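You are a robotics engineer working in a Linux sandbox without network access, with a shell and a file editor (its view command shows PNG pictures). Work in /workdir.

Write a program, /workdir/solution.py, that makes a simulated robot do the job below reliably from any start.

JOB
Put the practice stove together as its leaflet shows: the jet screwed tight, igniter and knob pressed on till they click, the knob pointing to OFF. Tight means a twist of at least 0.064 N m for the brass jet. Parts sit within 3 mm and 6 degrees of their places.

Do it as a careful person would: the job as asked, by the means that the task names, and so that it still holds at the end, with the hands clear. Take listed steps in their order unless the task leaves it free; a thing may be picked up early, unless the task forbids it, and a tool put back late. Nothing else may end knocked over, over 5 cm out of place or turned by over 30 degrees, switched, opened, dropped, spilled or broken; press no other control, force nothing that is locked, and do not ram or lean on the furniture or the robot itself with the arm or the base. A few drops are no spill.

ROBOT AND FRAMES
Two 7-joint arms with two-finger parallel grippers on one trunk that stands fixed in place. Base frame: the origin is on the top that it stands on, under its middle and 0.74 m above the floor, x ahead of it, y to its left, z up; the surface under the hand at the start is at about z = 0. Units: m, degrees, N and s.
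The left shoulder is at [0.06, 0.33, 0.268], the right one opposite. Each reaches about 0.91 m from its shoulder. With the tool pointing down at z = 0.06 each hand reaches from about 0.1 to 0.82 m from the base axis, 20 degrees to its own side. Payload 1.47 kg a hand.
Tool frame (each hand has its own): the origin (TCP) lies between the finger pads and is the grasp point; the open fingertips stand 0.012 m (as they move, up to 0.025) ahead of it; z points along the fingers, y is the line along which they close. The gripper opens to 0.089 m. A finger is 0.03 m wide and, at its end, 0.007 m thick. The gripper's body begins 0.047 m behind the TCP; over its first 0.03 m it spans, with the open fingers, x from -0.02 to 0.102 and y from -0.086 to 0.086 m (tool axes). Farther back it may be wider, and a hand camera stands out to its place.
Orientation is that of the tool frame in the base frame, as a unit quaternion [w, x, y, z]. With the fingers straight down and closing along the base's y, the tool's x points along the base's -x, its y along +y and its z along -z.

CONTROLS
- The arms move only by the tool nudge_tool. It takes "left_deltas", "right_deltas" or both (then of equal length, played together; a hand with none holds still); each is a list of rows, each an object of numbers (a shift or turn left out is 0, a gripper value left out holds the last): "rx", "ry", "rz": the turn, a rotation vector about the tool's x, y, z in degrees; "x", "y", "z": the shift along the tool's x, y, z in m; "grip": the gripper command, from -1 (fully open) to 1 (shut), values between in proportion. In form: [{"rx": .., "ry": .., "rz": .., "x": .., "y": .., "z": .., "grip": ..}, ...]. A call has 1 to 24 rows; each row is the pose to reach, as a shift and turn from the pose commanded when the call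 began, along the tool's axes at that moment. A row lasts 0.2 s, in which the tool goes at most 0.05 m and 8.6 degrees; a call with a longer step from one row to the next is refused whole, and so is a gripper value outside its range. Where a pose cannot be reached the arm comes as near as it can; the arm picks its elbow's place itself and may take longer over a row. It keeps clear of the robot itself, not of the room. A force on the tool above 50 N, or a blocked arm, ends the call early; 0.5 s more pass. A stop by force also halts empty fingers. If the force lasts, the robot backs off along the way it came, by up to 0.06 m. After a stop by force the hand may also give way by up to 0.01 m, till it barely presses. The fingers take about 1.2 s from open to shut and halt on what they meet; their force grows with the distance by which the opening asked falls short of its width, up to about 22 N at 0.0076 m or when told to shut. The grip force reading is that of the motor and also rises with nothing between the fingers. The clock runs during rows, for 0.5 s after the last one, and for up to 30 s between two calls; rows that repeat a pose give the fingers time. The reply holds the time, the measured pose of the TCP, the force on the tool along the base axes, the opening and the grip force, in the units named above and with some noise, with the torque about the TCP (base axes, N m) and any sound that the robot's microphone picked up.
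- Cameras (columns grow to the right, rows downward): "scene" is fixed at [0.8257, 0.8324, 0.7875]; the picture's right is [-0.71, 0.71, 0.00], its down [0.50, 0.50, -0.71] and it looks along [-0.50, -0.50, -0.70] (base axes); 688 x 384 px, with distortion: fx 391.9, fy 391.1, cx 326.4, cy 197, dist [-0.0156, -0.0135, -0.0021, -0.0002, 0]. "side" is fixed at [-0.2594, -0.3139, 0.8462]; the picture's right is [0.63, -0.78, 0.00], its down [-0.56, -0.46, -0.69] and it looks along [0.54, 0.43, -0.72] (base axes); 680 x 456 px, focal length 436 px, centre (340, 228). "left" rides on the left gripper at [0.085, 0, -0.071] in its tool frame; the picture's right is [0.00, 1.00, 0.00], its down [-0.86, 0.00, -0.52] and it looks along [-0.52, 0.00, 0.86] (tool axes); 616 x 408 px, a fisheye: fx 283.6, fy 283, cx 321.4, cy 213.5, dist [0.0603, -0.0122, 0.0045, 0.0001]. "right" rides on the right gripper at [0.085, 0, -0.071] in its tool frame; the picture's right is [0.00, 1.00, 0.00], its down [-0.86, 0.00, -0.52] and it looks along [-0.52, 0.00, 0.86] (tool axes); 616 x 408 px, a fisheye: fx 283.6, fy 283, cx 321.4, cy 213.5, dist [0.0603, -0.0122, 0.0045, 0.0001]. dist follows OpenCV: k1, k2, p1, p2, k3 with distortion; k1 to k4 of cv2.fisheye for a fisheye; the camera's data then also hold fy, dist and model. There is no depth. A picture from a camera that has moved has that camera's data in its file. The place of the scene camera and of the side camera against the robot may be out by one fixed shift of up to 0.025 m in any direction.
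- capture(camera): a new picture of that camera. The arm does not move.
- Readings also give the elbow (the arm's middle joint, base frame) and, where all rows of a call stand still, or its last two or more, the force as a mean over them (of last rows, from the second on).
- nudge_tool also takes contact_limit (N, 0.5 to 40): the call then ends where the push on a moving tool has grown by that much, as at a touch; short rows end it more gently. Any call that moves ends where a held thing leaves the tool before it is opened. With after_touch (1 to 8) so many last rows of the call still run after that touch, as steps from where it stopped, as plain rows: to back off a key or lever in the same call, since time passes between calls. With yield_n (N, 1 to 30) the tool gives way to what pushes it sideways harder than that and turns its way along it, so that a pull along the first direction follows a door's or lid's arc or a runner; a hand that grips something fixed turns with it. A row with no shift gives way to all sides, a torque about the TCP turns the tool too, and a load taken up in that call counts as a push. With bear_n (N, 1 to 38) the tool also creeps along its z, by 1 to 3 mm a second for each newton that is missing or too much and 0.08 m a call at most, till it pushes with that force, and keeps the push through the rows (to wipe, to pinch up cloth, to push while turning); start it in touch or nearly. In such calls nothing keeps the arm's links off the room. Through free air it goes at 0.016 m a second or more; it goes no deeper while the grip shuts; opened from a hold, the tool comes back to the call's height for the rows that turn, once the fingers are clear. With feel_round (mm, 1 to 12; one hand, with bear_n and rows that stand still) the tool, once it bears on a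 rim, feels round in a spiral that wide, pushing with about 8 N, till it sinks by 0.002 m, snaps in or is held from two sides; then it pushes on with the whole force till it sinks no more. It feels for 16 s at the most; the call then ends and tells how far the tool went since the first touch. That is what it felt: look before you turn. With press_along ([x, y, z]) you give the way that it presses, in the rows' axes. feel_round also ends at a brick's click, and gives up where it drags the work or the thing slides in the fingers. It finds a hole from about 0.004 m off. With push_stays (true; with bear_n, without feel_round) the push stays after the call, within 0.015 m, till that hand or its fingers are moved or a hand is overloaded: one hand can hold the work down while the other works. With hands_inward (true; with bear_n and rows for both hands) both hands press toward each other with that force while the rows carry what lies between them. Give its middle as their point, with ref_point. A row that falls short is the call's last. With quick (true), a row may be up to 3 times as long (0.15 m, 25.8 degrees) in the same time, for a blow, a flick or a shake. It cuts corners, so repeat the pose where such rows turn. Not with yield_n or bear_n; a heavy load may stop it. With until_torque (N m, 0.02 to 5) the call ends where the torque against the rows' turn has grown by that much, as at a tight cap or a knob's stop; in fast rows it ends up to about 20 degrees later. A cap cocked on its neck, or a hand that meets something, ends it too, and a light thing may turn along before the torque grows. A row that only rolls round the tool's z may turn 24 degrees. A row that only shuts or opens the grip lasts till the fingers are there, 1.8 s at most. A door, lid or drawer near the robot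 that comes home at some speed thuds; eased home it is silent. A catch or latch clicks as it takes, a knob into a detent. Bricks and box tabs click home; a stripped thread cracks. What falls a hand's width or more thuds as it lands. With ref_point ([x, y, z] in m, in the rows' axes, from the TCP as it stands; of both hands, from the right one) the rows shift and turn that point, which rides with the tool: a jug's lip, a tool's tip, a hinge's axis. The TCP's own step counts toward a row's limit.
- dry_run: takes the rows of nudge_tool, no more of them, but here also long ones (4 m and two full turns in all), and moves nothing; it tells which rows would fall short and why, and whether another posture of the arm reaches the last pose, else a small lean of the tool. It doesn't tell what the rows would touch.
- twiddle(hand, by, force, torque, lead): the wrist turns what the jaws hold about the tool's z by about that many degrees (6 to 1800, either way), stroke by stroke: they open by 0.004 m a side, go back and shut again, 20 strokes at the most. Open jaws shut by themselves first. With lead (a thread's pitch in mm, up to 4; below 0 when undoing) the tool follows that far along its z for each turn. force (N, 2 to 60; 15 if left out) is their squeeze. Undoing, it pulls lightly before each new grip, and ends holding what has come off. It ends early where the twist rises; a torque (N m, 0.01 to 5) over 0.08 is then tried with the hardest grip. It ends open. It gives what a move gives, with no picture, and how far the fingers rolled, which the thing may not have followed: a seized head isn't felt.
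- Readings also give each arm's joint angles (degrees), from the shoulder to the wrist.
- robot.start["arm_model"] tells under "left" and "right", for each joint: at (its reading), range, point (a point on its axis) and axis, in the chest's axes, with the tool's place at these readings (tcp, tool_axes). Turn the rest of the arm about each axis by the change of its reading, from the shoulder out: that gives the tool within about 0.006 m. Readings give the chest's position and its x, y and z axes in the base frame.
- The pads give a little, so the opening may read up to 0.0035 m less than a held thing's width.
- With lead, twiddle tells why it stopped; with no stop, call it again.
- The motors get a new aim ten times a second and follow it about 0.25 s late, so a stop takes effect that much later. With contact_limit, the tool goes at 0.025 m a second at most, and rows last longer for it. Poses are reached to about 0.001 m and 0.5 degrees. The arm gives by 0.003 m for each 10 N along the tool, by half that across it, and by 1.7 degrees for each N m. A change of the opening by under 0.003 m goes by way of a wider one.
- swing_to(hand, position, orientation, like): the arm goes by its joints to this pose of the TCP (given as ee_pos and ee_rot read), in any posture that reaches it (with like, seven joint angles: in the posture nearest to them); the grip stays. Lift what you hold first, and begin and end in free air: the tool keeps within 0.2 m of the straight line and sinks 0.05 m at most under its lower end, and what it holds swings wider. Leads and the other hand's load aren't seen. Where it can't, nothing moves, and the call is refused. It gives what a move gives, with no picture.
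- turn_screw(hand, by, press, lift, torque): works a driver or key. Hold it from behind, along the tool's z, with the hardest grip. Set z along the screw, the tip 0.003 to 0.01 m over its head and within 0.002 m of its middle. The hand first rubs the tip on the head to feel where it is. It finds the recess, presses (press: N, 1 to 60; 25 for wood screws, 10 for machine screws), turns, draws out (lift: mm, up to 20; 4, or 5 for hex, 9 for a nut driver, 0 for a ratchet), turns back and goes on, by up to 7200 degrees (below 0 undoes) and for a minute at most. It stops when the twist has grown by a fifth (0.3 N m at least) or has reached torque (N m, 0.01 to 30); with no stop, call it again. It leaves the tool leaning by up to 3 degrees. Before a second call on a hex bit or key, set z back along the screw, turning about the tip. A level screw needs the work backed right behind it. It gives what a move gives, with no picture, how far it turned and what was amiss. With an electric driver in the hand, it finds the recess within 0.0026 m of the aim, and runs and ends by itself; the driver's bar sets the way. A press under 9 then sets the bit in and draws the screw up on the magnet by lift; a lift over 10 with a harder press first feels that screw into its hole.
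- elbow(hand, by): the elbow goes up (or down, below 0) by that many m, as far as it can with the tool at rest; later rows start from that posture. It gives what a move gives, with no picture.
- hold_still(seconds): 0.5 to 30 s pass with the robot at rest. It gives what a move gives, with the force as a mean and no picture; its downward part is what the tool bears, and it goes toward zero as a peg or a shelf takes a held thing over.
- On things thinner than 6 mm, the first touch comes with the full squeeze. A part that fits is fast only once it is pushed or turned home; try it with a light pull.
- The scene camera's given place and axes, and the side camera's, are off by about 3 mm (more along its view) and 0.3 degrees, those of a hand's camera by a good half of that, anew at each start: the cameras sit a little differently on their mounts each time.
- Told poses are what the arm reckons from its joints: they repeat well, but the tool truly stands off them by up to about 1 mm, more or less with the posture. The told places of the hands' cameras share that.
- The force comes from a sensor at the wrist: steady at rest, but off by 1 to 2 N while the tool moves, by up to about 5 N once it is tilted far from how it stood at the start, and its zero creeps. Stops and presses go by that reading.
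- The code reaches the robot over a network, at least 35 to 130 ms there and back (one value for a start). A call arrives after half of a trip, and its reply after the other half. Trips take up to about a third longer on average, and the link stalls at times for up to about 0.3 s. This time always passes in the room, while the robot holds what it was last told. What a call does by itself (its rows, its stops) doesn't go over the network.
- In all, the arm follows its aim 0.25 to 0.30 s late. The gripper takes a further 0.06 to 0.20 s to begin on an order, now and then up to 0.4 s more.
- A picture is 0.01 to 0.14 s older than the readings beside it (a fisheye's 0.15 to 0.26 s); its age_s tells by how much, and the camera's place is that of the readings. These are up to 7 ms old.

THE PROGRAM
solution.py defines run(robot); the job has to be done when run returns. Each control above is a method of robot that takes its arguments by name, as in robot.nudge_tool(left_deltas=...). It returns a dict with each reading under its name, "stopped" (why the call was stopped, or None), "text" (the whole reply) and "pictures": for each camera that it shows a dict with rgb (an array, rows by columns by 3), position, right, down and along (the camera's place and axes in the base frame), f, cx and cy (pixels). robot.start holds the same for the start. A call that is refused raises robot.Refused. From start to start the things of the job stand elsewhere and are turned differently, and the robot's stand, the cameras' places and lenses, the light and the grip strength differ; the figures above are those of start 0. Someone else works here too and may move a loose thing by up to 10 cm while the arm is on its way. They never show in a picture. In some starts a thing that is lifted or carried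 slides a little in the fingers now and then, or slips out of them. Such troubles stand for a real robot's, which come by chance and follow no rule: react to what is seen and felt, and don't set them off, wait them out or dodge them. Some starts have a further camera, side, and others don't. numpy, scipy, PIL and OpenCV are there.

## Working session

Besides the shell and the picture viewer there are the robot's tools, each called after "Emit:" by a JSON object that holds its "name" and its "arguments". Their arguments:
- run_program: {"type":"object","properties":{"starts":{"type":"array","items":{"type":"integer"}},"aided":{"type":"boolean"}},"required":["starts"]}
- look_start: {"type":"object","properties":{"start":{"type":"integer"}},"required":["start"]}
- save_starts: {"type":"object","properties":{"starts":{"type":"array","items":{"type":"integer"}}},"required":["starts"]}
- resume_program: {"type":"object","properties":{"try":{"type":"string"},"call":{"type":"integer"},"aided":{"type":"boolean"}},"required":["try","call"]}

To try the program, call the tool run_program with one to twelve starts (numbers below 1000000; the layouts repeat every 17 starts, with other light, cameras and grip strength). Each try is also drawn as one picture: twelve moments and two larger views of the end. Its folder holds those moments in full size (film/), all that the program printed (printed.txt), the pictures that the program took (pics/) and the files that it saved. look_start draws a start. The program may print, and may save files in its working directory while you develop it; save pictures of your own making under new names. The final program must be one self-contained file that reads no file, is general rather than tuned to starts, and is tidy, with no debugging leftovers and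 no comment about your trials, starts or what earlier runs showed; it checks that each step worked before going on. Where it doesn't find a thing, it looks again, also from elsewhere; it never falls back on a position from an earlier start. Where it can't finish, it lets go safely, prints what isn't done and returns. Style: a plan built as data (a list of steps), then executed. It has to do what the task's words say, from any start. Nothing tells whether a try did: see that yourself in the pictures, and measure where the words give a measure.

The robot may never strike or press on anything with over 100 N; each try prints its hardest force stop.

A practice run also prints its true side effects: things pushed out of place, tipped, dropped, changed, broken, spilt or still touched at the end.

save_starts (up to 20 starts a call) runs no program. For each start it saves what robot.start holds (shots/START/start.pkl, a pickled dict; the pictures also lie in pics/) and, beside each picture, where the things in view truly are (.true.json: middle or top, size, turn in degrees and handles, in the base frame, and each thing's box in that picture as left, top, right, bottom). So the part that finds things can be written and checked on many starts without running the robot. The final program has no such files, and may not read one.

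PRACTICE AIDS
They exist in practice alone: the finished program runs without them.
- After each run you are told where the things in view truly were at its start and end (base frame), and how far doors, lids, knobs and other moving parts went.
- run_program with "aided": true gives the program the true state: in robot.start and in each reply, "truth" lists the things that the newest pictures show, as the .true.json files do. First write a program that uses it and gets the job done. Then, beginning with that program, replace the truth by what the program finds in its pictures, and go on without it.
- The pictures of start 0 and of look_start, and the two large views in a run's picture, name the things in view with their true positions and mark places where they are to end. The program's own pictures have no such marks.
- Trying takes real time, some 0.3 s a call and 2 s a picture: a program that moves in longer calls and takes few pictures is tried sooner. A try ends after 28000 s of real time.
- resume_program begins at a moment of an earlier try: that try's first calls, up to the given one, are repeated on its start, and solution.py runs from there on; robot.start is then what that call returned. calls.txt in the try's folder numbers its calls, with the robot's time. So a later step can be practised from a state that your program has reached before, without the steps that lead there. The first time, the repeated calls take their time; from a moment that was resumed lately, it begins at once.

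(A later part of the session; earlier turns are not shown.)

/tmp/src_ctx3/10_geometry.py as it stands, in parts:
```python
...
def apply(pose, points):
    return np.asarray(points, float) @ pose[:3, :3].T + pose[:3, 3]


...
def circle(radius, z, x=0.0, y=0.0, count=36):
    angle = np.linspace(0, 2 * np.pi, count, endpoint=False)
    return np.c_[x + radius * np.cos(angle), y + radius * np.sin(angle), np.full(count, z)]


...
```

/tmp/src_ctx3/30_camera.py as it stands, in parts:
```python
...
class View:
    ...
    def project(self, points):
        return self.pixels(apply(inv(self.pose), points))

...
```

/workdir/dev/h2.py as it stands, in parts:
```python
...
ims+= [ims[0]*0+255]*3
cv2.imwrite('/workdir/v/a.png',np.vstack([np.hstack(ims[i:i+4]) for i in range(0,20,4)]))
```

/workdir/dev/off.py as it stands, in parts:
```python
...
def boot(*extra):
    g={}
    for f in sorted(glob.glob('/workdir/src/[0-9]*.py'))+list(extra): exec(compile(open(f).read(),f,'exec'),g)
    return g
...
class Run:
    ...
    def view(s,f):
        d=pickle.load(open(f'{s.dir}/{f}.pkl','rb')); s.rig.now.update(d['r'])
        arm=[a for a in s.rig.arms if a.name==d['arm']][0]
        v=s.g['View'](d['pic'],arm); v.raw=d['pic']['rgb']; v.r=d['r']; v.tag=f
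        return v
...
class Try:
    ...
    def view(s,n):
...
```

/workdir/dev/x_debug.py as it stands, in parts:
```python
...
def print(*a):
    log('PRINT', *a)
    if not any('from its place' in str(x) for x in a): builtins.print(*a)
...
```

```bash
cd /workdir; sed -n '/===== knob/,$p' runs/018_start37/log.txt | cut -c1-200 | head -7; sed -n '514,522p' runs/018_start37/calls.txt; echo ---43; sed -n '/===== drip/,$p' runs/018_start43/log.txt | cut -c1-250; echo ---44;  sed -n '/===== drip/,/===== burner/p' runs/018_start44/log.txt | cut -c1-250; sed -n '/===== pan prong 1/,$p' runs/018_start44/log.txt | cut -c1-250
```

```text
[511 802s] ===== knob real 1584
[511 802s]  plan right seat from [ 192. -308.    0.] q [100. -67. -55. 173. 127. -71. -26.] lean 0
[518 816s] REFUSED swing_to swing_to was refused: it found no way there; nothing moved [100. -67. -55. 173. 127. -71. -26.]
[518 816s] PRINT knob: the hand finds no way to it
[518 816s]  plan right seat from [ 192. -308.    0.] q [ 46. -28. -25. 165. 163. -42. -84.] lean 0
[519 818s] REFUSED swing_to swing_to was refused: it found no way there; nothing moved [ 46. -28. -25. 165. 163. -42. -84.]
[519 818s] PRINT knob: the hand finds no way to it
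514 810.4 s nudge_tool
515 812.0 s swing_to
516 813.5 s swing_to
517 814.4 s swing_to
518 815.9 s swing_to
519 817.6 s swing_to
520 819.7 s nudge_tool
521 824.0 s swing_to
522 825.6 s swing_to
---43
[159 291s] ===== drip ring real 627
[159 291s]  plan left seat from [465. 520.   0.] q [-24.  -7.   0. 150.   0.  37.  96.] lean 0
[164 298s]  refine 029_drip-ring_pick True ['0.73/758'] [462.9 520.1   0. ] | truth-est [ 1.1 -1.1  0.4] tilt 0 vs 0.0
[164 298s]  plan left seat from [462.9 520.1   0. ] q [-24.  -7.   0. 150.   0.  37.  96.] lean 0
[169 306s]  refine 030_drip-ring_pick True ['0.65/723'] [463.5 519.9   0. ] | truth-est [ 0.5 -0.9  0.4] tilt 0 vs 0.0
[174 311s]  grip 031_drip-ring_pick ['0.21/691', '0.74/734'] open 1.6 moved in tool [ 4.1 -1.   2.5] [ 1.7  0.1 -1.4] | truth-est [ 1.  -0.5  0.7] tilt 2 vs 1.8
[181 319s]  grip 032_drip-ring_bring ['0.40/723', '0.43/722'] open 1.6 moved in tool [ 1.2 -0.1 -1.3] [ 1.3  0.1 -0.4] | truth-est [ 1.1 -1.7 -1.8] tilt 2 vs 2.9
[181 319s]  stove ['1.00/72'] [320.1 130.3] 0.11
[185 326s]     nudge_tool {'contact_limit': 3} stopped in row 17 (left hand): the force on the tool changed by as much as was asked; the commanded pose now lies on the row's lin []
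[186 332s]     nudge_tool {'bear_n': 5.0, 'feel_round': 5} stopped in row 2 (left hand): it sank and bears again, or is held from two sides; the commanded pose is now the measured one ['the left tool went since the first touch: [0.0007, 0.0035, -0.00
[186 332s]  insert False [-4.6  0.8  2.9]
[190 336s]  grip 033_drip-ring_bring ['0.42/730', '0.43/730'] open 1.6 moved in tool [ 0.2  0.1 -0.4] [-0.2  1.  -0.1] | truth-est [ 1.2 -2.7 -1. ] tilt 2 vs 2.9
[190 336s]  stove ['1.00/73'] [320.3 130.3] 0.10
[194 344s]     nudge_tool {'contact_limit': 3} stopped in row 17 (left hand): the force on the tool changed by as much as was asked; the commanded pose now lies on the row's lin []
[195 361s]     nudge_tool {'bear_n': 5.0, 'feel_round': 5}  ['the left tool went since the first touch: [0.0022, 0.0004, -0.003]']
[195 361s]  insert False [-1.   2.2  4.4]
[199 366s]  grip 034_drip-ring_bring ['0.45/720', '0.42/723'] open 1.6 moved in tool [-0.  -0.2 -0.2] [ 0.1  0.4 -0.2] | truth-est [ 1.4 -2.4 -1.5] tilt 2 vs 3.0
[199 366s]  stove ['1.00/72'] [320.2 130.5] 0.13
[203 373s]     nudge_tool {'contact_limit': 3} stopped in row 17 (left hand): the force on the tool changed by as much as was asked; the commanded pose now lies on the row's lin []
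[204 390s]     nudge_tool {'bear_n': 5.0, 'feel_round': 5}  ['the left tool went since the first touch: [0.0035, -0.0002, -0.0027]']
[204 390s]  insert False [-1.1  1.9  2.6]
[208 395s]  grip 035_drip-ring_bring ['0.46/722', '0.42/723'] open 1.6 moved in tool [ 0.1  0.2 -0.9] [-0.2  0.7  0.2] | truth-est [ 1.1 -1.7 -1.3] tilt 2 vs 3.1
[208 395s]  stove ['1.00/72'] [320.2 130.4] 0.12
[211 398s] PRINT drip ring: it does not go into its seat
[211 398s] PRINT SKIPPED drip ring it does not go into its seat
[211 398s] PRINT Giving up: it does not go into its seat
[215 403s] PRINT Not done: drip ring, burner cup, flame ring, flame ring cover, crown, crown cap, pan prong 1, pan prong 2, pan prong 3, pan prong 4, knob
[215 403s] end, real 892
---44
[156 304s] ===== drip ring real 641
[156 304s]  plan left seat from [543. 406.   0.] q [ -5.   2.   0. 140.  -0.  38. -65.] lean 0
[162 314s]  refine 033_drip-ring_pick True ['0.89/766'] [541.9 405.3   0. ] | truth-est [ 1.1 -0.3  0.4] tilt 0 vs 0.0
[162 314s]  plan left seat from [541.9 405.3   0. ] q [ -4.   1.   0. 141.  -0.  38. -64.] lean 0
[167 322s]  refine 034_drip-ring_pick True ['0.73/823'] [541.5 405.8   0. ] | truth-est [ 1.5 -0.8  0.4] tilt 0 vs 0.0
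[172 328s]  grip 035_drip-ring_pick ['0.31/802', '0.70/813'] open 1.2 moved in tool [0.7 1.1 3.8] [-2.4 -0.3  0.2] | truth-est [ 0.6 -1.   1.5] tilt 2 vs 2.5
[182 338s]  grip 036_drip-ring_bring ['0.56/825', '0.55/826'] open 1.2 moved in tool [ 0.6 -0.4  0.3] [ 0.4 -0.  -0.1] | truth-est [0.4 0.3 1.2] tilt 2 vs 1.8
[182 338s]  stove ['0.93/81'] [319.5  30.1] 0.05
[186 345s]     nudge_tool {'contact_limit': 3} stopped in row 19 (left hand): the force on the tool changed by as much as was asked; the commanded pose now lies on the row's lin []
[186 345s]  insert True [ 0.3 -0.4  1.4]
[195 358s]  stove ['0.92/285'] [319.2  30.2] 0.40
[195 358s] PRINT drip ring: 2.7 mm and 2.0 degrees from its place [-0.5 -1.4  2.2] -0.01236449138604759 0.6752808988764045
[195 358s]  inspected ['0.92/285', '0.68/1780'] | truth-est [ 0.7 -2.3  3.4] tilt 2 vs 0.0
[195 358s] ===== burner cup real 735
[383 622s] ===== pan prong 1 real 1241
[383 622s]  plan right seat from [ 481.1 -429.6    7.8] q [-13.   2.   0. 128.  -0.  52. -10.] lean 0
[388 630s]  refine 069_pan-prong-1_pick True ['0.90/154'] [ 485.5 -430.7    7.8] | truth-est [ 1.  -0.2  1.5] tilt 1 vs 2.0
[388 630s]  plan right seat from [ 485.5 -430.7    7.8] q [-13.   3.   0. 127.  -1.  52. -12.] lean 0
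[393 637s]  refine 070_pan-prong-1_pick True ['0.83/208'] [ 485.2 -430.9    7.8] | truth-est [1.3 0.  1.5] tilt 1 vs 2.0
[398 643s]  grip 071_pan-prong-1_pick ['0.96/93', '0.96/93'] open 10.0 moved in tool [-0.5  0.2 -1. ] [ 0.1 -0.6 -0. ] | truth-est [2.  0.1 1.2] tilt 2 vs 2.6
[404 651s]  grip 072_pan-prong-1_bring ['0.82/97', '0.82/97'] open 10.0 moved in tool [-10.2   0.1   2.1] [ 0.1 -8.2  0. ] | truth-est [  6.1   0.1 -10.7] tilt 6 vs 8.9
[404 651s]  stove ['1.00/69'] [319.2  29.9] -0.03
[407 654s] PRINT pan prong 1: the right arm does not reach its aim
[407 654s] PRINT SKIPPED pan prong 1 the right arm does not reach its aim
[407 654s] PRINT Giving up: the right arm does not reach its aim
[413 663s] PRINT Not done: pan prong 1, pan prong 2, pan prong 3, pan prong 4, knob
[413 663s] end, real 1318
```

```bash
cd /workdir; echo ---45;  sed -n '/===== burner/,$p' runs/018_start45/log.txt | cut -c1-230; echo ---42; sed -n '/===== crown cap/,/===== pan prong 1/p' runs/018_start42/log.txt | cut -c1-200 | head -14; grep -h "from its place" runs/018_*/log.txt | sed -E 's/.*PRINT //; s/from its place//; s/ [0-9]+:/:/' | awk -F: '{split($2,a," "); n=split($2,b," "); printf "%s:%s/%s/%.2f\n",$1,a[1],a[4],b[n]}' | sort | awk -F: '{s[$1]=s[$1]" "$2} END{for(k in s) print k":"s[k]}'
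```

```text
---45
[182 328s] ===== burner cup real 680
[182 328s]  plan left spot [210. 730.] from [ 72. 505.   0.] q [ -9. -38. -55. 160. 140. -51.  15.] lean 0
[190 341s]  refine 035_burner-cup_pick True ['0.94/440'] [ 68.6 506.5   0. ] | truth-est [0.1 0.5 0.3] tilt 0 vs 0.0
[190 341s]  plan left spot [210. 730.] from [ 68.6 506.5   0. ] q [-11. -37. -55. 160. 141. -51.  14.] lean 0
[195 351s]  refine 036_burner-cup_pick True ['0.81/475'] [ 68.5 506.9   0. ] | truth-est [0.1 0.8 0.3] tilt 0 vs 0.0
[200 356s]  grip 037_burner-cup_pick ['0.18/447', '0.31/449'] open 27.6 moved in tool [0. 0. 0.] [-0.  0.  0.] | truth-est [ 3.3 -4.5  0.7] tilt 0 vs 0.1
[208 364s]  grip 038_burner-cup_bring ['0.26/435', '0.78/454'] open 27.6 moved in tool [ 0.6  5.2 -0.8] [ 0.2 -0.  -4.1] | truth-est [-0.4 -0.8 -0.5] tilt 0 vs 0.0
[212 372s]     nudge_tool {'contact_limit': 3} stopped in row 18 (left hand): the force on the tool changed by as much as was asked; the commanded pose now lies on the row's lin []
[214 375s]  plan left seat from [210. 730.   0.] q [-69.   3.   0. 136.   0.  41.  21.] lean 0
[222 385s]  refine 039_burner-cup_pick False ['0.03/388'] [210. 730.   0.] | truth-est [-47.2  73.7   0.3] tilt 0 vs 0.0
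[222 385s] PRINT burner cup: it is not where it was
[233 401s]   TRUTH [([0.294, 0.728, 0.018], [0.088, 0.102, 0.036], 0, 149.0)]
[233 401s]  find True [299. 738.   0.] | truth-est [4.2 0.7 0.3] tilt 0 vs 0.0
[233 401s]  plan left seat from [299. 738.   0.] q [-60.  11.   0. 126.   0.  43. -90.] lean 0
[237 406s]  refine 043_burner-cup_pick True ['0.96/425'] [297.8 734.8   0. ] | truth-est [0.9 0.2 0.3] tilt 0 vs 0.0
[237 406s]  plan left seat from [297.8 734.8   0. ] q [-60.  10.   0. 127.   0.  43. -91.] lean 0
[242 413s]  refine 044_burner-cup_pick True ['0.77/453'] [298.  734.9   0. ] | truth-est [1.1 0.1 0.3] tilt 0 vs 0.0
[247 418s]  grip 045_burner-cup_pick ['0.19/411', '0.17/404'] open 26.4 moved in tool [0. 0. 0.] [-0. -0. -0.] | truth-est [10.2 -0.1  0.8] tilt 0 vs 0.0
[255 428s]  grip 046_burner-cup_bring ['0.18/402', '0.22/408'] open 26.4 moved in tool [0. 0. 0.] [-0. -0. -0.] | truth-est [10.6 -1.1 -3.3] tilt 0 vs 0.3
[255 428s]  stove ['0.98/102'] [320.5 230.4] 0.11
[257 431s]     nudge_tool {'contact_limit': 3} stopped in row 4 (left hand): the force on the tool changed by as much as was asked; the commanded pose now lies on the row's line []
[258 446s]     nudge_tool {'bear_n': 5.0, 'feel_round': 5} stopped in row 2 (left hand): it sank and bears again, or is held from two sides; the commanded pose is now the measured one ['the left tool went since the first touch: [-
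[258 446s]  insert False [-2.5 -3.5 29.3]
[262 451s]  grip 047_burner-cup_bring ['0.17/410', '0.19/419'] open 26.8 moved in tool [0. 0. 0.] [-0. -0. -0.] | truth-est [10.9 -0.4 -3.4] tilt 1 vs 0.3
[262 451s]  stove ['0.99/101'] [320.5 230.6] 0.11
[266 455s]     nudge_tool {'contact_limit': 3} stopped in row 4 (left hand): the force on the tool changed by as much as was asked; the commanded pose now lies on the row's line []
[267 464s]     nudge_tool {'bear_n': 5.0, 'feel_round': 5} stopped in row 2 (left hand): it sank and bears again, or is held from two sides; the commanded pose is now the measured one ['the left tool went since the first touch: [-
[267 464s]  insert False [-4.   0.3 29.2]
[271 469s]  grip 048_burner-cup_bring ['0.18/409', '0.21/414'] open 26.8 moved in tool [0. 0. 0.] [-0. -0. -0.] | truth-est [10.8 -0.3 -2.7] tilt 1 vs 0.1
[271 469s]  stove ['0.98/101'] [320.4 230.4] 0.12
[275 473s]     nudge_tool {'contact_limit': 3} stopped in row 4 (left hand): the force on the tool changed by as much as was asked; the commanded pose now lies on the row's line []
[276 488s]     nudge_tool {'bear_n': 5.0, 'feel_round': 5} stopped in row 2 (left hand): it sank and bears again, or is held from two sides; the commanded pose is now the measured one ['the left tool went since the first touch: [-
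[276 488s]  insert False [-4.1 -0.1 29.5]
[280 492s]  grip 049_burner-cup_bring ['0.19/407', '0.19/414'] open 26.8 moved in tool [0. 0. 0.] [-0. -0. -0.] | truth-est [10.1 -0.4 -3.5] tilt 1 vs 0.3
[280 492s]  stove ['0.97/101'] [320.5 230.2] 0.11
[283 495s] PRINT burner cup: it does not go into its seat
[283 495s] PRINT SKIPPED burner cup it does not go into its seat
[283 495s] PRINT Giving up: it does not go into its seat
[287 502s] PRINT Not done: burner cup, flame ring, flame ring cover, crown, crown cap, pan prong 1, pan prong 2, pan prong 3, pan prong 4, knob
[287 502s] end, real 1094
---42
[376 622s] ===== crown cap real 1372
[376 622s]  plan right seat from [ 201. -335.    0.] q [ 82. -53. -55. 170. 130. -59. 133.] lean 0
[383 632s]  refine 068_crown-cap_pick True ['1.00/85'] [ 200.8 -334.9    0. ] | truth-est [0.2 0.9 0.5] tilt 0 vs 0.0
[383 632s]  plan right seat from [ 200.8 -334.9    0. ] q [ 82. -53. -55. 170. 130. -59. 133.] lean 0
[388 639s]  refine 069_crown-cap_pick True ['1.00/106'] [ 200.8 -334.9    0. ] | truth-est [0.2 0.9 0.5] tilt 0 vs 0.0
[388 639s] PRINT crown cap: the fingers met something on their way down
[389 641s]  plan right seat from [ 200.8 -334.9    0. ] q [ 82. -53. -55. 170. 130. -59.  13.] lean 0
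[394 649s]  refine 070_crown-cap_pick True ['1.00/85'] [ 201.  -334.6    0. ] | truth-est [0.  0.6 0.5] tilt 0 vs 0.0
[394 649s]  plan right seat from [ 201.  -334.6    0. ] q [ 82. -53. -55. 170. 130. -59.  13.] lean 0
[398 655s]  refine 071_crown-cap_pick True ['0.92/104'] [ 200.9 -334.3    0. ] | truth-est [0.1 0.3 0.5] tilt 0 vs 0.0
[398 655s] PRINT crown cap: the fingers met something on their way down
[399 657s]  plan right seat from [ 200.9 -334.3    0. ] q [ 82. -53. -55. 170. 130. -59. -47.] lean 0
[403 662s]  refine 072_crown-cap_pick True ['1.00/85'] [ 200.5 -334.3    0. ] | truth-est [0.5 0.3 0.5] tilt 0 vs 0.0
[403 662s]  plan right seat from [ 200.5 -334.3    0. ] q [ 83. -54. -55. 170. 130. -60. -46.] lean 0
crown: 0.7/0.8/0.83 0.7/0.9/0.81 0.8/1.7/0.75 1.0/0.8/0.86 1.1/0.9/0.80 1.3/0.4/0.78 1.3/0.8/0.83
burner cup: 0.2/0.1/0.68 0.4/0.3/0.70 0.5/0.3/0.72 0.6/0.2/0.73 0.7/0.3/0.73 0.7/0.3/0.75 0.9/0.3/0.74
crown cap: 0.3/0.9/0.45 0.5/0.4/0.48 0.6/0.2/0.49 0.6/1.0/0.50 0.7/1.3/0.50 0.8/1.4/0.54 1.0/1.0/0.54
jet: 0.2/0.0/0.60 0.2/0.0/0.73 0.2/0.0/0.73 0.3/0.0/0.66 0.3/0.0/0.75 0.3/0.0/0.78 0.4/0.0/0.75 0.5/0.0/0.72 0.6/0.0/0.73
pan prong: 0.9/0.3/0.65 1.1/1.3/0.66 1.3/0.7/0.77 1.4/0.3/0.77 1.4/0.7/0.67 1.4/1.2/0.73 1.5/0.4/0.75 1.5/0.9/0.65 1.5/0.9/0.72 1.6/0.7/0.71 1.7/1.9/0.66 1.7/2.9/0.69 2.0/1.1/0.70 2.0/3.2/0.69 2.1/0.9/0.77 2.1/1.7/0.79 2.1/2.5/0.66 2.1/3.2/0.71 2.2/0.9/0.69 2.3/3.2/0.73 2.4/2.6/0.68 2.5/2.7/0.65 2.7/2.3/0.66
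knob: 0.3/0.0/0.80 0.4/0.0/0.78 0.5/0.0/0.78 0.5/0.0/0.79 0.6/0.0/0.79
igniter: 0.2/0.0/0.80 0.3/0.0/0.68 0.3/0.0/0.77 0.4/0.0/0.75 0.4/0.0/0.79 0.6/0.0/0.78 0.7/0.0/0.66 0.8/0.0/0.62 1.0/0.0/0.64
flame ring: 0.3/0.0/0.79 1.0/0.1/0.83 1.1/0.3/0.82 1.2/0.2/0.79 1.5/0.1/0.80 1.6/0.5/0.79 2.1/0.1/0.80
flame ring cover: 0.4/0.3/0.87 0.6/0.4/0.89 0.7/0.2/0.88 1.0/0.0/0.87 1.1/0.0/0.90 1.3/0.1/0.86 1.4/0.3/0.92
drip ring: 0.3/0.5/0.75 0.6/0.1/0.70 0.6/0.3/0.72 0.6/0.5/0.75 1.0/0.7/0.71 1.1/0.2/0.71 1.2/0.5/0.73 2.7/2.0/0.68
```

```bash
cd /workdir/dev && cat > g3.py <<'EOF'
from off import *
import cv2,numpy as np
g=boot()
ims=[]
for a in sys.argv[1:]:
    run,n=a.split(':'); t=Try(g,run); v=t.view(int(n))
    im=cv2.convertScaleAbs(np.ascontiguousarray(v.raw[:,:,::-1]),alpha=1.2); cv2.putText(im,a+' '+v.tag,(5,15),0,.5,(0,255,255),1); ims.append(im)
while len(ims)%3: ims.append(ims[0]*0)
cv2.imwrite('/workdir/v/a.png',np.vstack([np.hstack(ims[i:i+3]) for i in range(0,len(ims),3)]))
EOF
python3 g3.py 018_start44:71 018_start44:72 018_start45:45 018_start43:32 018_start44:36 018_start44:37 018_start44:38 018_start38:49 018_start39:36
```

```text
(no output)
```

View /workdir/v/a.png

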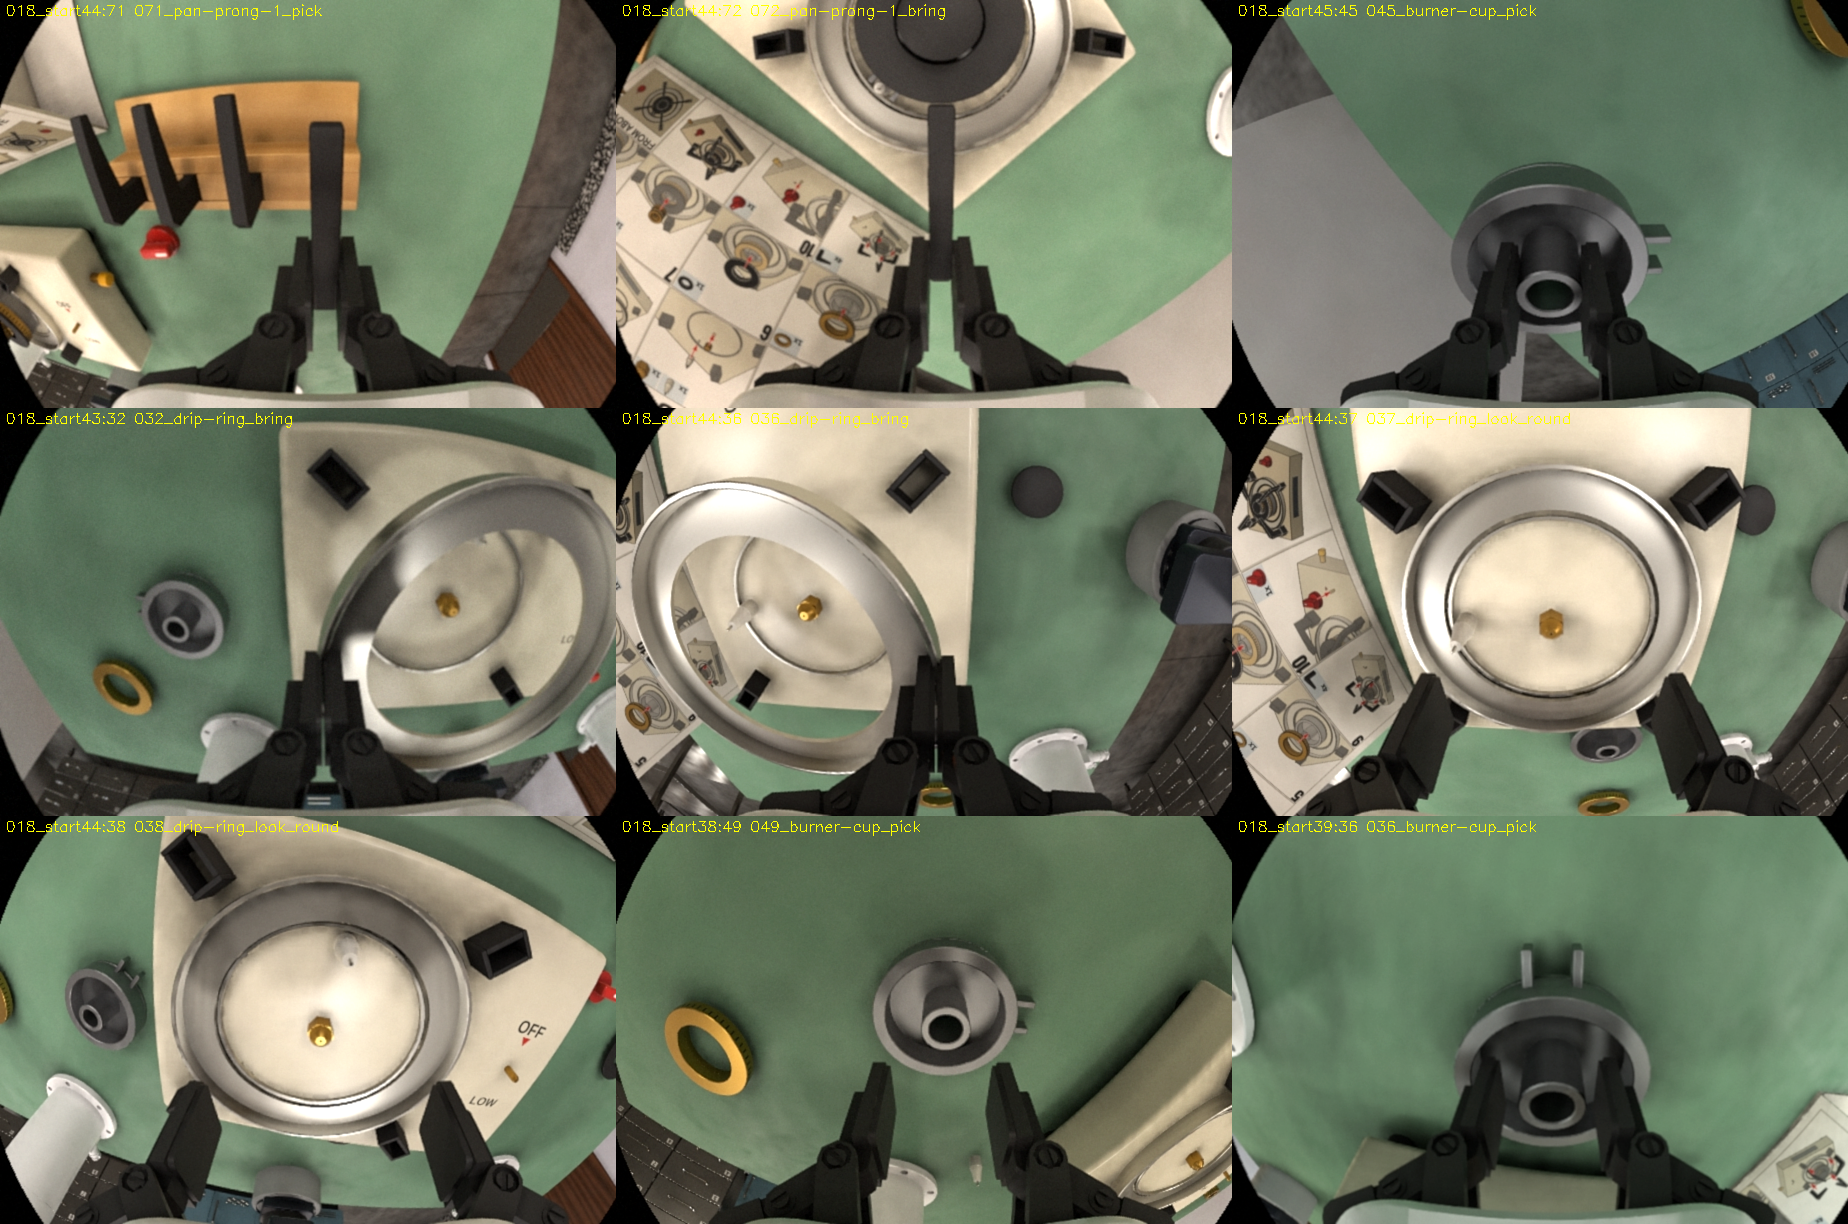

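```bash
cd /workdir; for p in burner-cup drip-ring; do grep -H " grip .*$p" runs/018_*/log.txt runs/016*/log.txt | sed -E 's/runs.01._start//; s/.log.txt:\[[0-9]+ [0-9]+s\]  grip//; s/_(burner-cup|drip-ring)//; s/moved in tool//' | cut -c1-170 | grep -v "^45 04[7-9]\|^43 03[3-5]"; done; echo; grep -H " grip " runs/018_*/log.txt | grep -v "burner-cup\|drip-ring" | python3 -c "
import sys,re,numpy as np
for l in sys.stdin:
    v=[np.array(x.split(),float) for x in re.findall(r'\[([-\d\. ]+)\]',l.split('moved in tool')[1])]
    if np.abs(v[0]).max()>1.8 or np.abs(v[1]).max()>2.5 or (len(v)>2 and np.abs(v[2]).max()>2.5): print(l[14:200].strip())
"
```

```text
37 037_pick ['0.78/458', '0.78/458'] open 28.1  [ 0.5  0.4 -0.6] [-0.2 -0.4  0.4] | truth-est [-1.1  0.7 -0.5] tilt 0 vs 0.3
37 038_bring ['0.75/447', '0.75/447'] open 28.1  [-0.8 -0.8  0.8] [ 0.   0.3 -0.3] | truth-est [-0.1 -0.5  0.5] tilt 0 vs 0.1
38 051_pick ['0.20/381', '0.28/382'] open 26.8  [0. 0. 0.] [0. 0. 0.] | truth-est [-2.2  3.6 -0.1] tilt 0 vs 0.0
38 057_pick ['0.16/382', '0.44/388'] open 26.8  [ 4.2 -4.1 -0.3] [-0.8  5.   5.5] | truth-est [-10.7   3.7  -0.3] tilt 0 vs 5.1
38 058_bring ['0.62/384', '0.48/378'] open 26.4  [-3.9 -1.1  2.2] [ 1.  -5.  -0.9] | truth-est [-14.1   2.   -0.1] tilt 1 vs 0.6
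39 037_pick ['0.73/442', '0.73/442'] open 28.0  [-0.2 -1.2 -0.4] [ 0.1 -0.3  0.2] | truth-est [-0.1 -1.4 -0. ] tilt 0 vs 0.2
39 038_bring ['0.74/446', '0.74/446'] open 28.0  [-0.7  1.4  0.4] [-0.3  0.4 -0. ] | truth-est [0.9 0.1 0.6] tilt 0 vs 0.5
40 037_pick ['0.24/434', '0.70/444'] open 27.6  [ 0.3  4.9 -0. ] [ 0.  -0.2 -4. ] | truth-est [-0.2 -0.6  0.3] tilt 0 vs 0.2
40 038_bring ['0.62/442', '0.68/444'] open 27.6  [-0.8  0.1  0.1] [-0.   0.2  3.7] | truth-est [ 0.  -0.1  0.2] tilt 0 vs 0.0
41 037_pick ['0.80/397', '0.80/396'] open 28.1  [-0.1 -0.   0.2] [-0.3 -0.7 -0. ] | truth-est [0.  0.6 0.1] tilt 0 vs 0.7
41 038_bring ['0.72/390', '0.72/390'] open 28.1  [ 0.4 -0.2  0.1] [0.4 0.7 0.1] | truth-est [-0.4  0.5  0.7] tilt 0 vs 0.2
42 041_pick ['0.68/450', '0.71/451'] open 27.5  [-0.2  4.5 -0.6] [ 0.4 -0.4 -3.8] | truth-est [ 0.6 -0.9  0.5] tilt 0 vs 0.6
42 042_bring ['0.57/449', '0.66/450'] open 27.5  [-0.7  0.4  0.3] [-0.3  0.5  3.7] | truth-est [ 0.8 -0.1  0.6] tilt 0 vs 0.1
44 041_pick ['0.76/391', '0.76/391'] open 27.9  [ 0.7 -0.2 -0.7] [ 0.1 -0.3  0.2] | truth-est [ 1.9  0.1 -0.4] tilt 0 vs 0.4
44 042_bring ['0.77/384', '0.77/385'] open 27.9  [-1.1  0.2  1.1] [0.2 0.6 0.9] | truth-est [ 1.  -0.5  0.6] tilt 0 vs 0.4
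45 037_pick ['0.18/447', '0.31/449'] open 27.6  [0. 0. 0.] [-0.  0.  0.] | truth-est [ 3.3 -4.5  0.7] tilt 0 vs 0.1
45 038_bring ['0.26/435', '0.78/454'] open 27.6  [ 0.6  5.2 -0.8] [ 0.2 -0.  -4.1] | truth-est [-0.4 -0.8 -0.5] tilt 0 vs 0.0
45 045_pick ['0.19/411', '0.17/404'] open 26.4  [0. 0. 0.] [-0. -0. -0.] | truth-est [10.2 -0.1  0.8] tilt 0 vs 0.0
45 046_bring ['0.18/402', '0.22/408'] open 26.4  [0. 0. 0.] [-0. -0. -0.] | truth-est [10.6 -1.1 -3.3] tilt 0 vs 0.3
9 041_pick ['0.74/444', '0.74/444'] open 28.1  [ 0.1  0.6 -0.5] [-0.2 -0.7  0.1] | truth-est [-0.8 -0.  -0.1] tilt 0 vs 0.8
9 042_bring ['0.75/441', '0.76/441'] open 28.1  [-0.6 -0.5  0.9] [-0.   0.5 -0. ] | truth-est [-0.5 -0.6  0.9] tilt 1 vs 0.4
37 031_pick ['0.68/787', '0.68/786'] open 4.3  [-0.9 -0.3  1.7] [-0.8 -0.4 -0.1] | truth-est [-0.4 -1.5  1.6] tilt 1 vs 1.0
37 032_bring ['0.62/784', '0.62/784'] open 4.3  [-0.1 -0.1  0.3] [-0.   0.3  0.1] | truth-est [-0.3 -0.7  0.7] tilt 2 vs 1.4
38 045_pick ['0.82/846', '0.82/844'] open 4.4  [-0.2 -0.7  1.7] [-0.5 -0.1  0.1] | truth-est [ 0.  -1.2  1.5] tilt 0 vs 0.7
38 046_bring ['0.59/835', '0.59/835'] open 4.0  [1.2 0.9 0.4] [-1.2  0.   0.4] | truth-est [-0.9 -0.8  0.3] tilt 2 vs 2.3
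39 031_pick ['0.65/752', '0.65/752'] open 1.1  [ 0.2 -0.5  2.9] [ 1.9 -0.1  0.2] | truth-est [-0.  -0.1 -0.1] tilt 2 vs 1.9
39 032_bring ['0.51/759', '0.44/755'] open 1.1  [-0.1  0.1  0.5] [ 0.3  0.1 -0. ] | truth-est [0.9 0.6 1. ] tilt 2 vs 2.6
40 031_pick ['0.63/794', '0.63/794'] open 3.6  [ 1.6 -0.5  1.6] [-0.8 -0.2  0.4] | truth-est [0.2 0.3 0.4] tilt 1 vs 1.0
40 032_bring ['0.57/786', '0.57/786'] open 3.6  [ 0.4  0.1 -0.1] [-0.9  0.4  0.3] | truth-est [0.2 0.3 0.4] tilt 1 vs 1.7
41 031_pick ['0.76/766', '0.76/765'] open 4.1  [-0.8  0.3  1.9] [-0.6 -0.3 -0.3] | truth-est [-0.4 -0.4  0.6] tilt 1 vs 0.8
41 032_bring ['0.65/769', '0.65/768'] open 4.3  [0.3 0.1 0.8] [-0.   0.1  0.1] | truth-est [-0.3 -0.6  1.6] tilt 1 vs 0.6
42 035_pick ['0.71/762', '0.70/762'] open 1.5  [-2.2  0.9  2.6] [-1.7 -0.3 -0.6] | truth-est [0.2 0.6 1.4] tilt 2 vs 1.9
42 036_bring ['0.55/772', '0.55/774'] open 1.5  [0.6 0.1 0.5] [-0.3  0.2  0.4] | truth-est [-0.2  0.6  0.9] tilt 2 vs 2.0
43 031_pick ['0.21/691', '0.74/734'] open 1.6  [ 4.1 -1.   2.5] [ 1.7  0.1 -1.4] | truth-est [ 1.  -0.5  0.7] tilt 2 vs 1.8
43 032_bring ['0.40/723', '0.43/722'] open 1.6  [ 1.2 -0.1 -1.3] [ 1.3  0.1 -0.4] | truth-est [ 1.1 -1.7 -1.8] tilt 2 vs 2.9
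44 035_pick ['0.31/802', '0.70/813'] open 1.2  [0.7 1.1 3.8] [-2.4 -0.3  0.2] | truth-est [ 0.6 -1.   1.5] tilt 2 vs 2.5
44 036_bring ['0.56/825', '0.55/826'] open 1.2  [ 0.6 -0.4  0.3] [ 0.4 -0.  -0.1] | truth-est [0.4 0.3 1.2] tilt 2 vs 1.8
45 031_pick ['0.70/778', '0.70/777'] open 4.4  [0.4 0.2 2.3] [-1.   0.1 -0.1] | truth-est [-0.4 -0.6  1.1] tilt 1 vs 1.1
45 032_bring ['0.47/765', '0.41/777'] open 4.4  [-0.5 -0.  -0.1] [-1.1 -0.4 -0.2] | truth-est [-0.7 -1.  -0.4] tilt 2 vs 2.1
9 035_pick ['0.65/501', '0.58/507'] open 4.4  [ 0.1 -0.2  0.7] [-0.6  0.   0.1] | truth-est [-0.1 -0.4  1.3] tilt 0 vs 0.6
9 036_bring ['0.87/493', '0.86/495'] open 4.4  [-1.2 -0.4  0.9] [-0.6  0.2 -0.4] | truth-est [ 1.3 -1.7  0.7] tilt 0 vs 0.7

36/log.txt:[80 121s]  grip 019_igniter_pick ['0.87/23', '0.87/23'] open 12.7 moved in tool [-1.9 -0.1  0.5] [-0.  -1.2 -0. ] | truth-est [-1.1  0.1 -0.5] tilt 0 vs 1.2
37/log.txt:[457 726s]  grip 080_pan-prong-3_bring ['0.94/93', '0.94/108'] open 9.9 moved in tool [0.  2.5 0.2] [-1.6 -0.3  0. ] | truth-est [0.3 0.1 1.8] tilt 0 vs 1.8
37/log.txt:[490 774s]  grip 085_pan-prong-4_pick ['0.91/74', '0.91/75'] open 9.9 moved in tool [ 0.1  0.  -0.4] [ 0.4 -0.6 -0.2] | truth-est [-3.1 -0.2  0.5] tilt 2 vs 1.5
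37/log.txt:[496 781s]  grip 086_pan-prong-4_bring ['0.74/69', '0.72/69'] open 9.9 moved in tool [ 0.4 -1.5 -0.1] [0.3 0.2 0.1] | truth-est [-3.   1.3  1.3] tilt 0 vs 0.5
39/log.txt:[491 797s]  grip 085_pan-prong-4_pick ['0.89/62', '0.89/62'] open 10.1 moved in tool [ 0.1 -0.6 -0.2] [-0.1 -0.2 -0.1] | truth-est [-3.6  0.9  1.7] tilt 2 vs 1.8
39/log.txt:[497 805s]  grip 086_pan-prong-4_bring ['0.81/77', '0.82/76'] open 10.1 moved in tool [ 0.2  1.4 -0.1] [-0.1  0.1 -0. ] | truth-est [-4.1 -0.3  1.9] tilt 0 vs 0.1
40/log.txt:[471 749s]  grip 082_pan-prong-2_bring ['0.92/114', '0.95/118'] open 10.0 moved in tool [-0.1  0.7  3.4] [-0.3 -0.9  0. ] | truth-est [-0.8  1.  -0.2] tilt 2 vs 2.2
44/log.txt:[404 651s]  grip 072_pan-prong-1_bring ['0.82/97', '0.82/97'] open 10.0 moved in tool [-10.2   0.1   2.1] [ 0.1 -8.2  0. ] | truth-est [  6.1   0.1 -10.7] tilt 6 vs 8.9
```

```bash
cd /workdir/dev && cat > g4.py <<'EOF'
from off import *
import cv2,numpy as np
g=boot(); globals().update(g)
def ortho(v,S,z,half=.1,res=.00035):
    a=np.arange(-half,half,res); G=np.stack(np.meshgrid(a,-a,[z],indexing='xy'),-1)[:,:,0]
    px=v.project(apply(S,G)).astype(np.float32)
    return cv2.remap(np.ascontiguousarray(v.raw[:,:,::-1]),px,None,cv2.INTER_CUBIC)
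ims=[]
for run,n in (('018_start44',29),('018_start44',31),('018_start44',37),('018_start39',27),('018_start39',33),('018_start39',34)):
    t=Try(g,run); v=t.view(n); im=ortho(v,t.bench.stove,.073); c=im.shape[0]/2
    for r in (60,65):
        for a in range(0,360,15): cv2.circle(im,(int(c+r/.35*np.cos(np.radians(a))),int(c+r/.35*np.sin(np.radians(a)))),1,(0,0,255),-1)
    cv2.putText(im,v.tag,(5,15),0,.5,(255,0,0),1); ims.append(im)
cv2.imwrite('/workdir/v/a.png',np.vstack([np.hstack(ims[i:i+3]) for i in range(0,len(ims),3)]))
EOF
python3 g4.py
```

```text
(no output)
```

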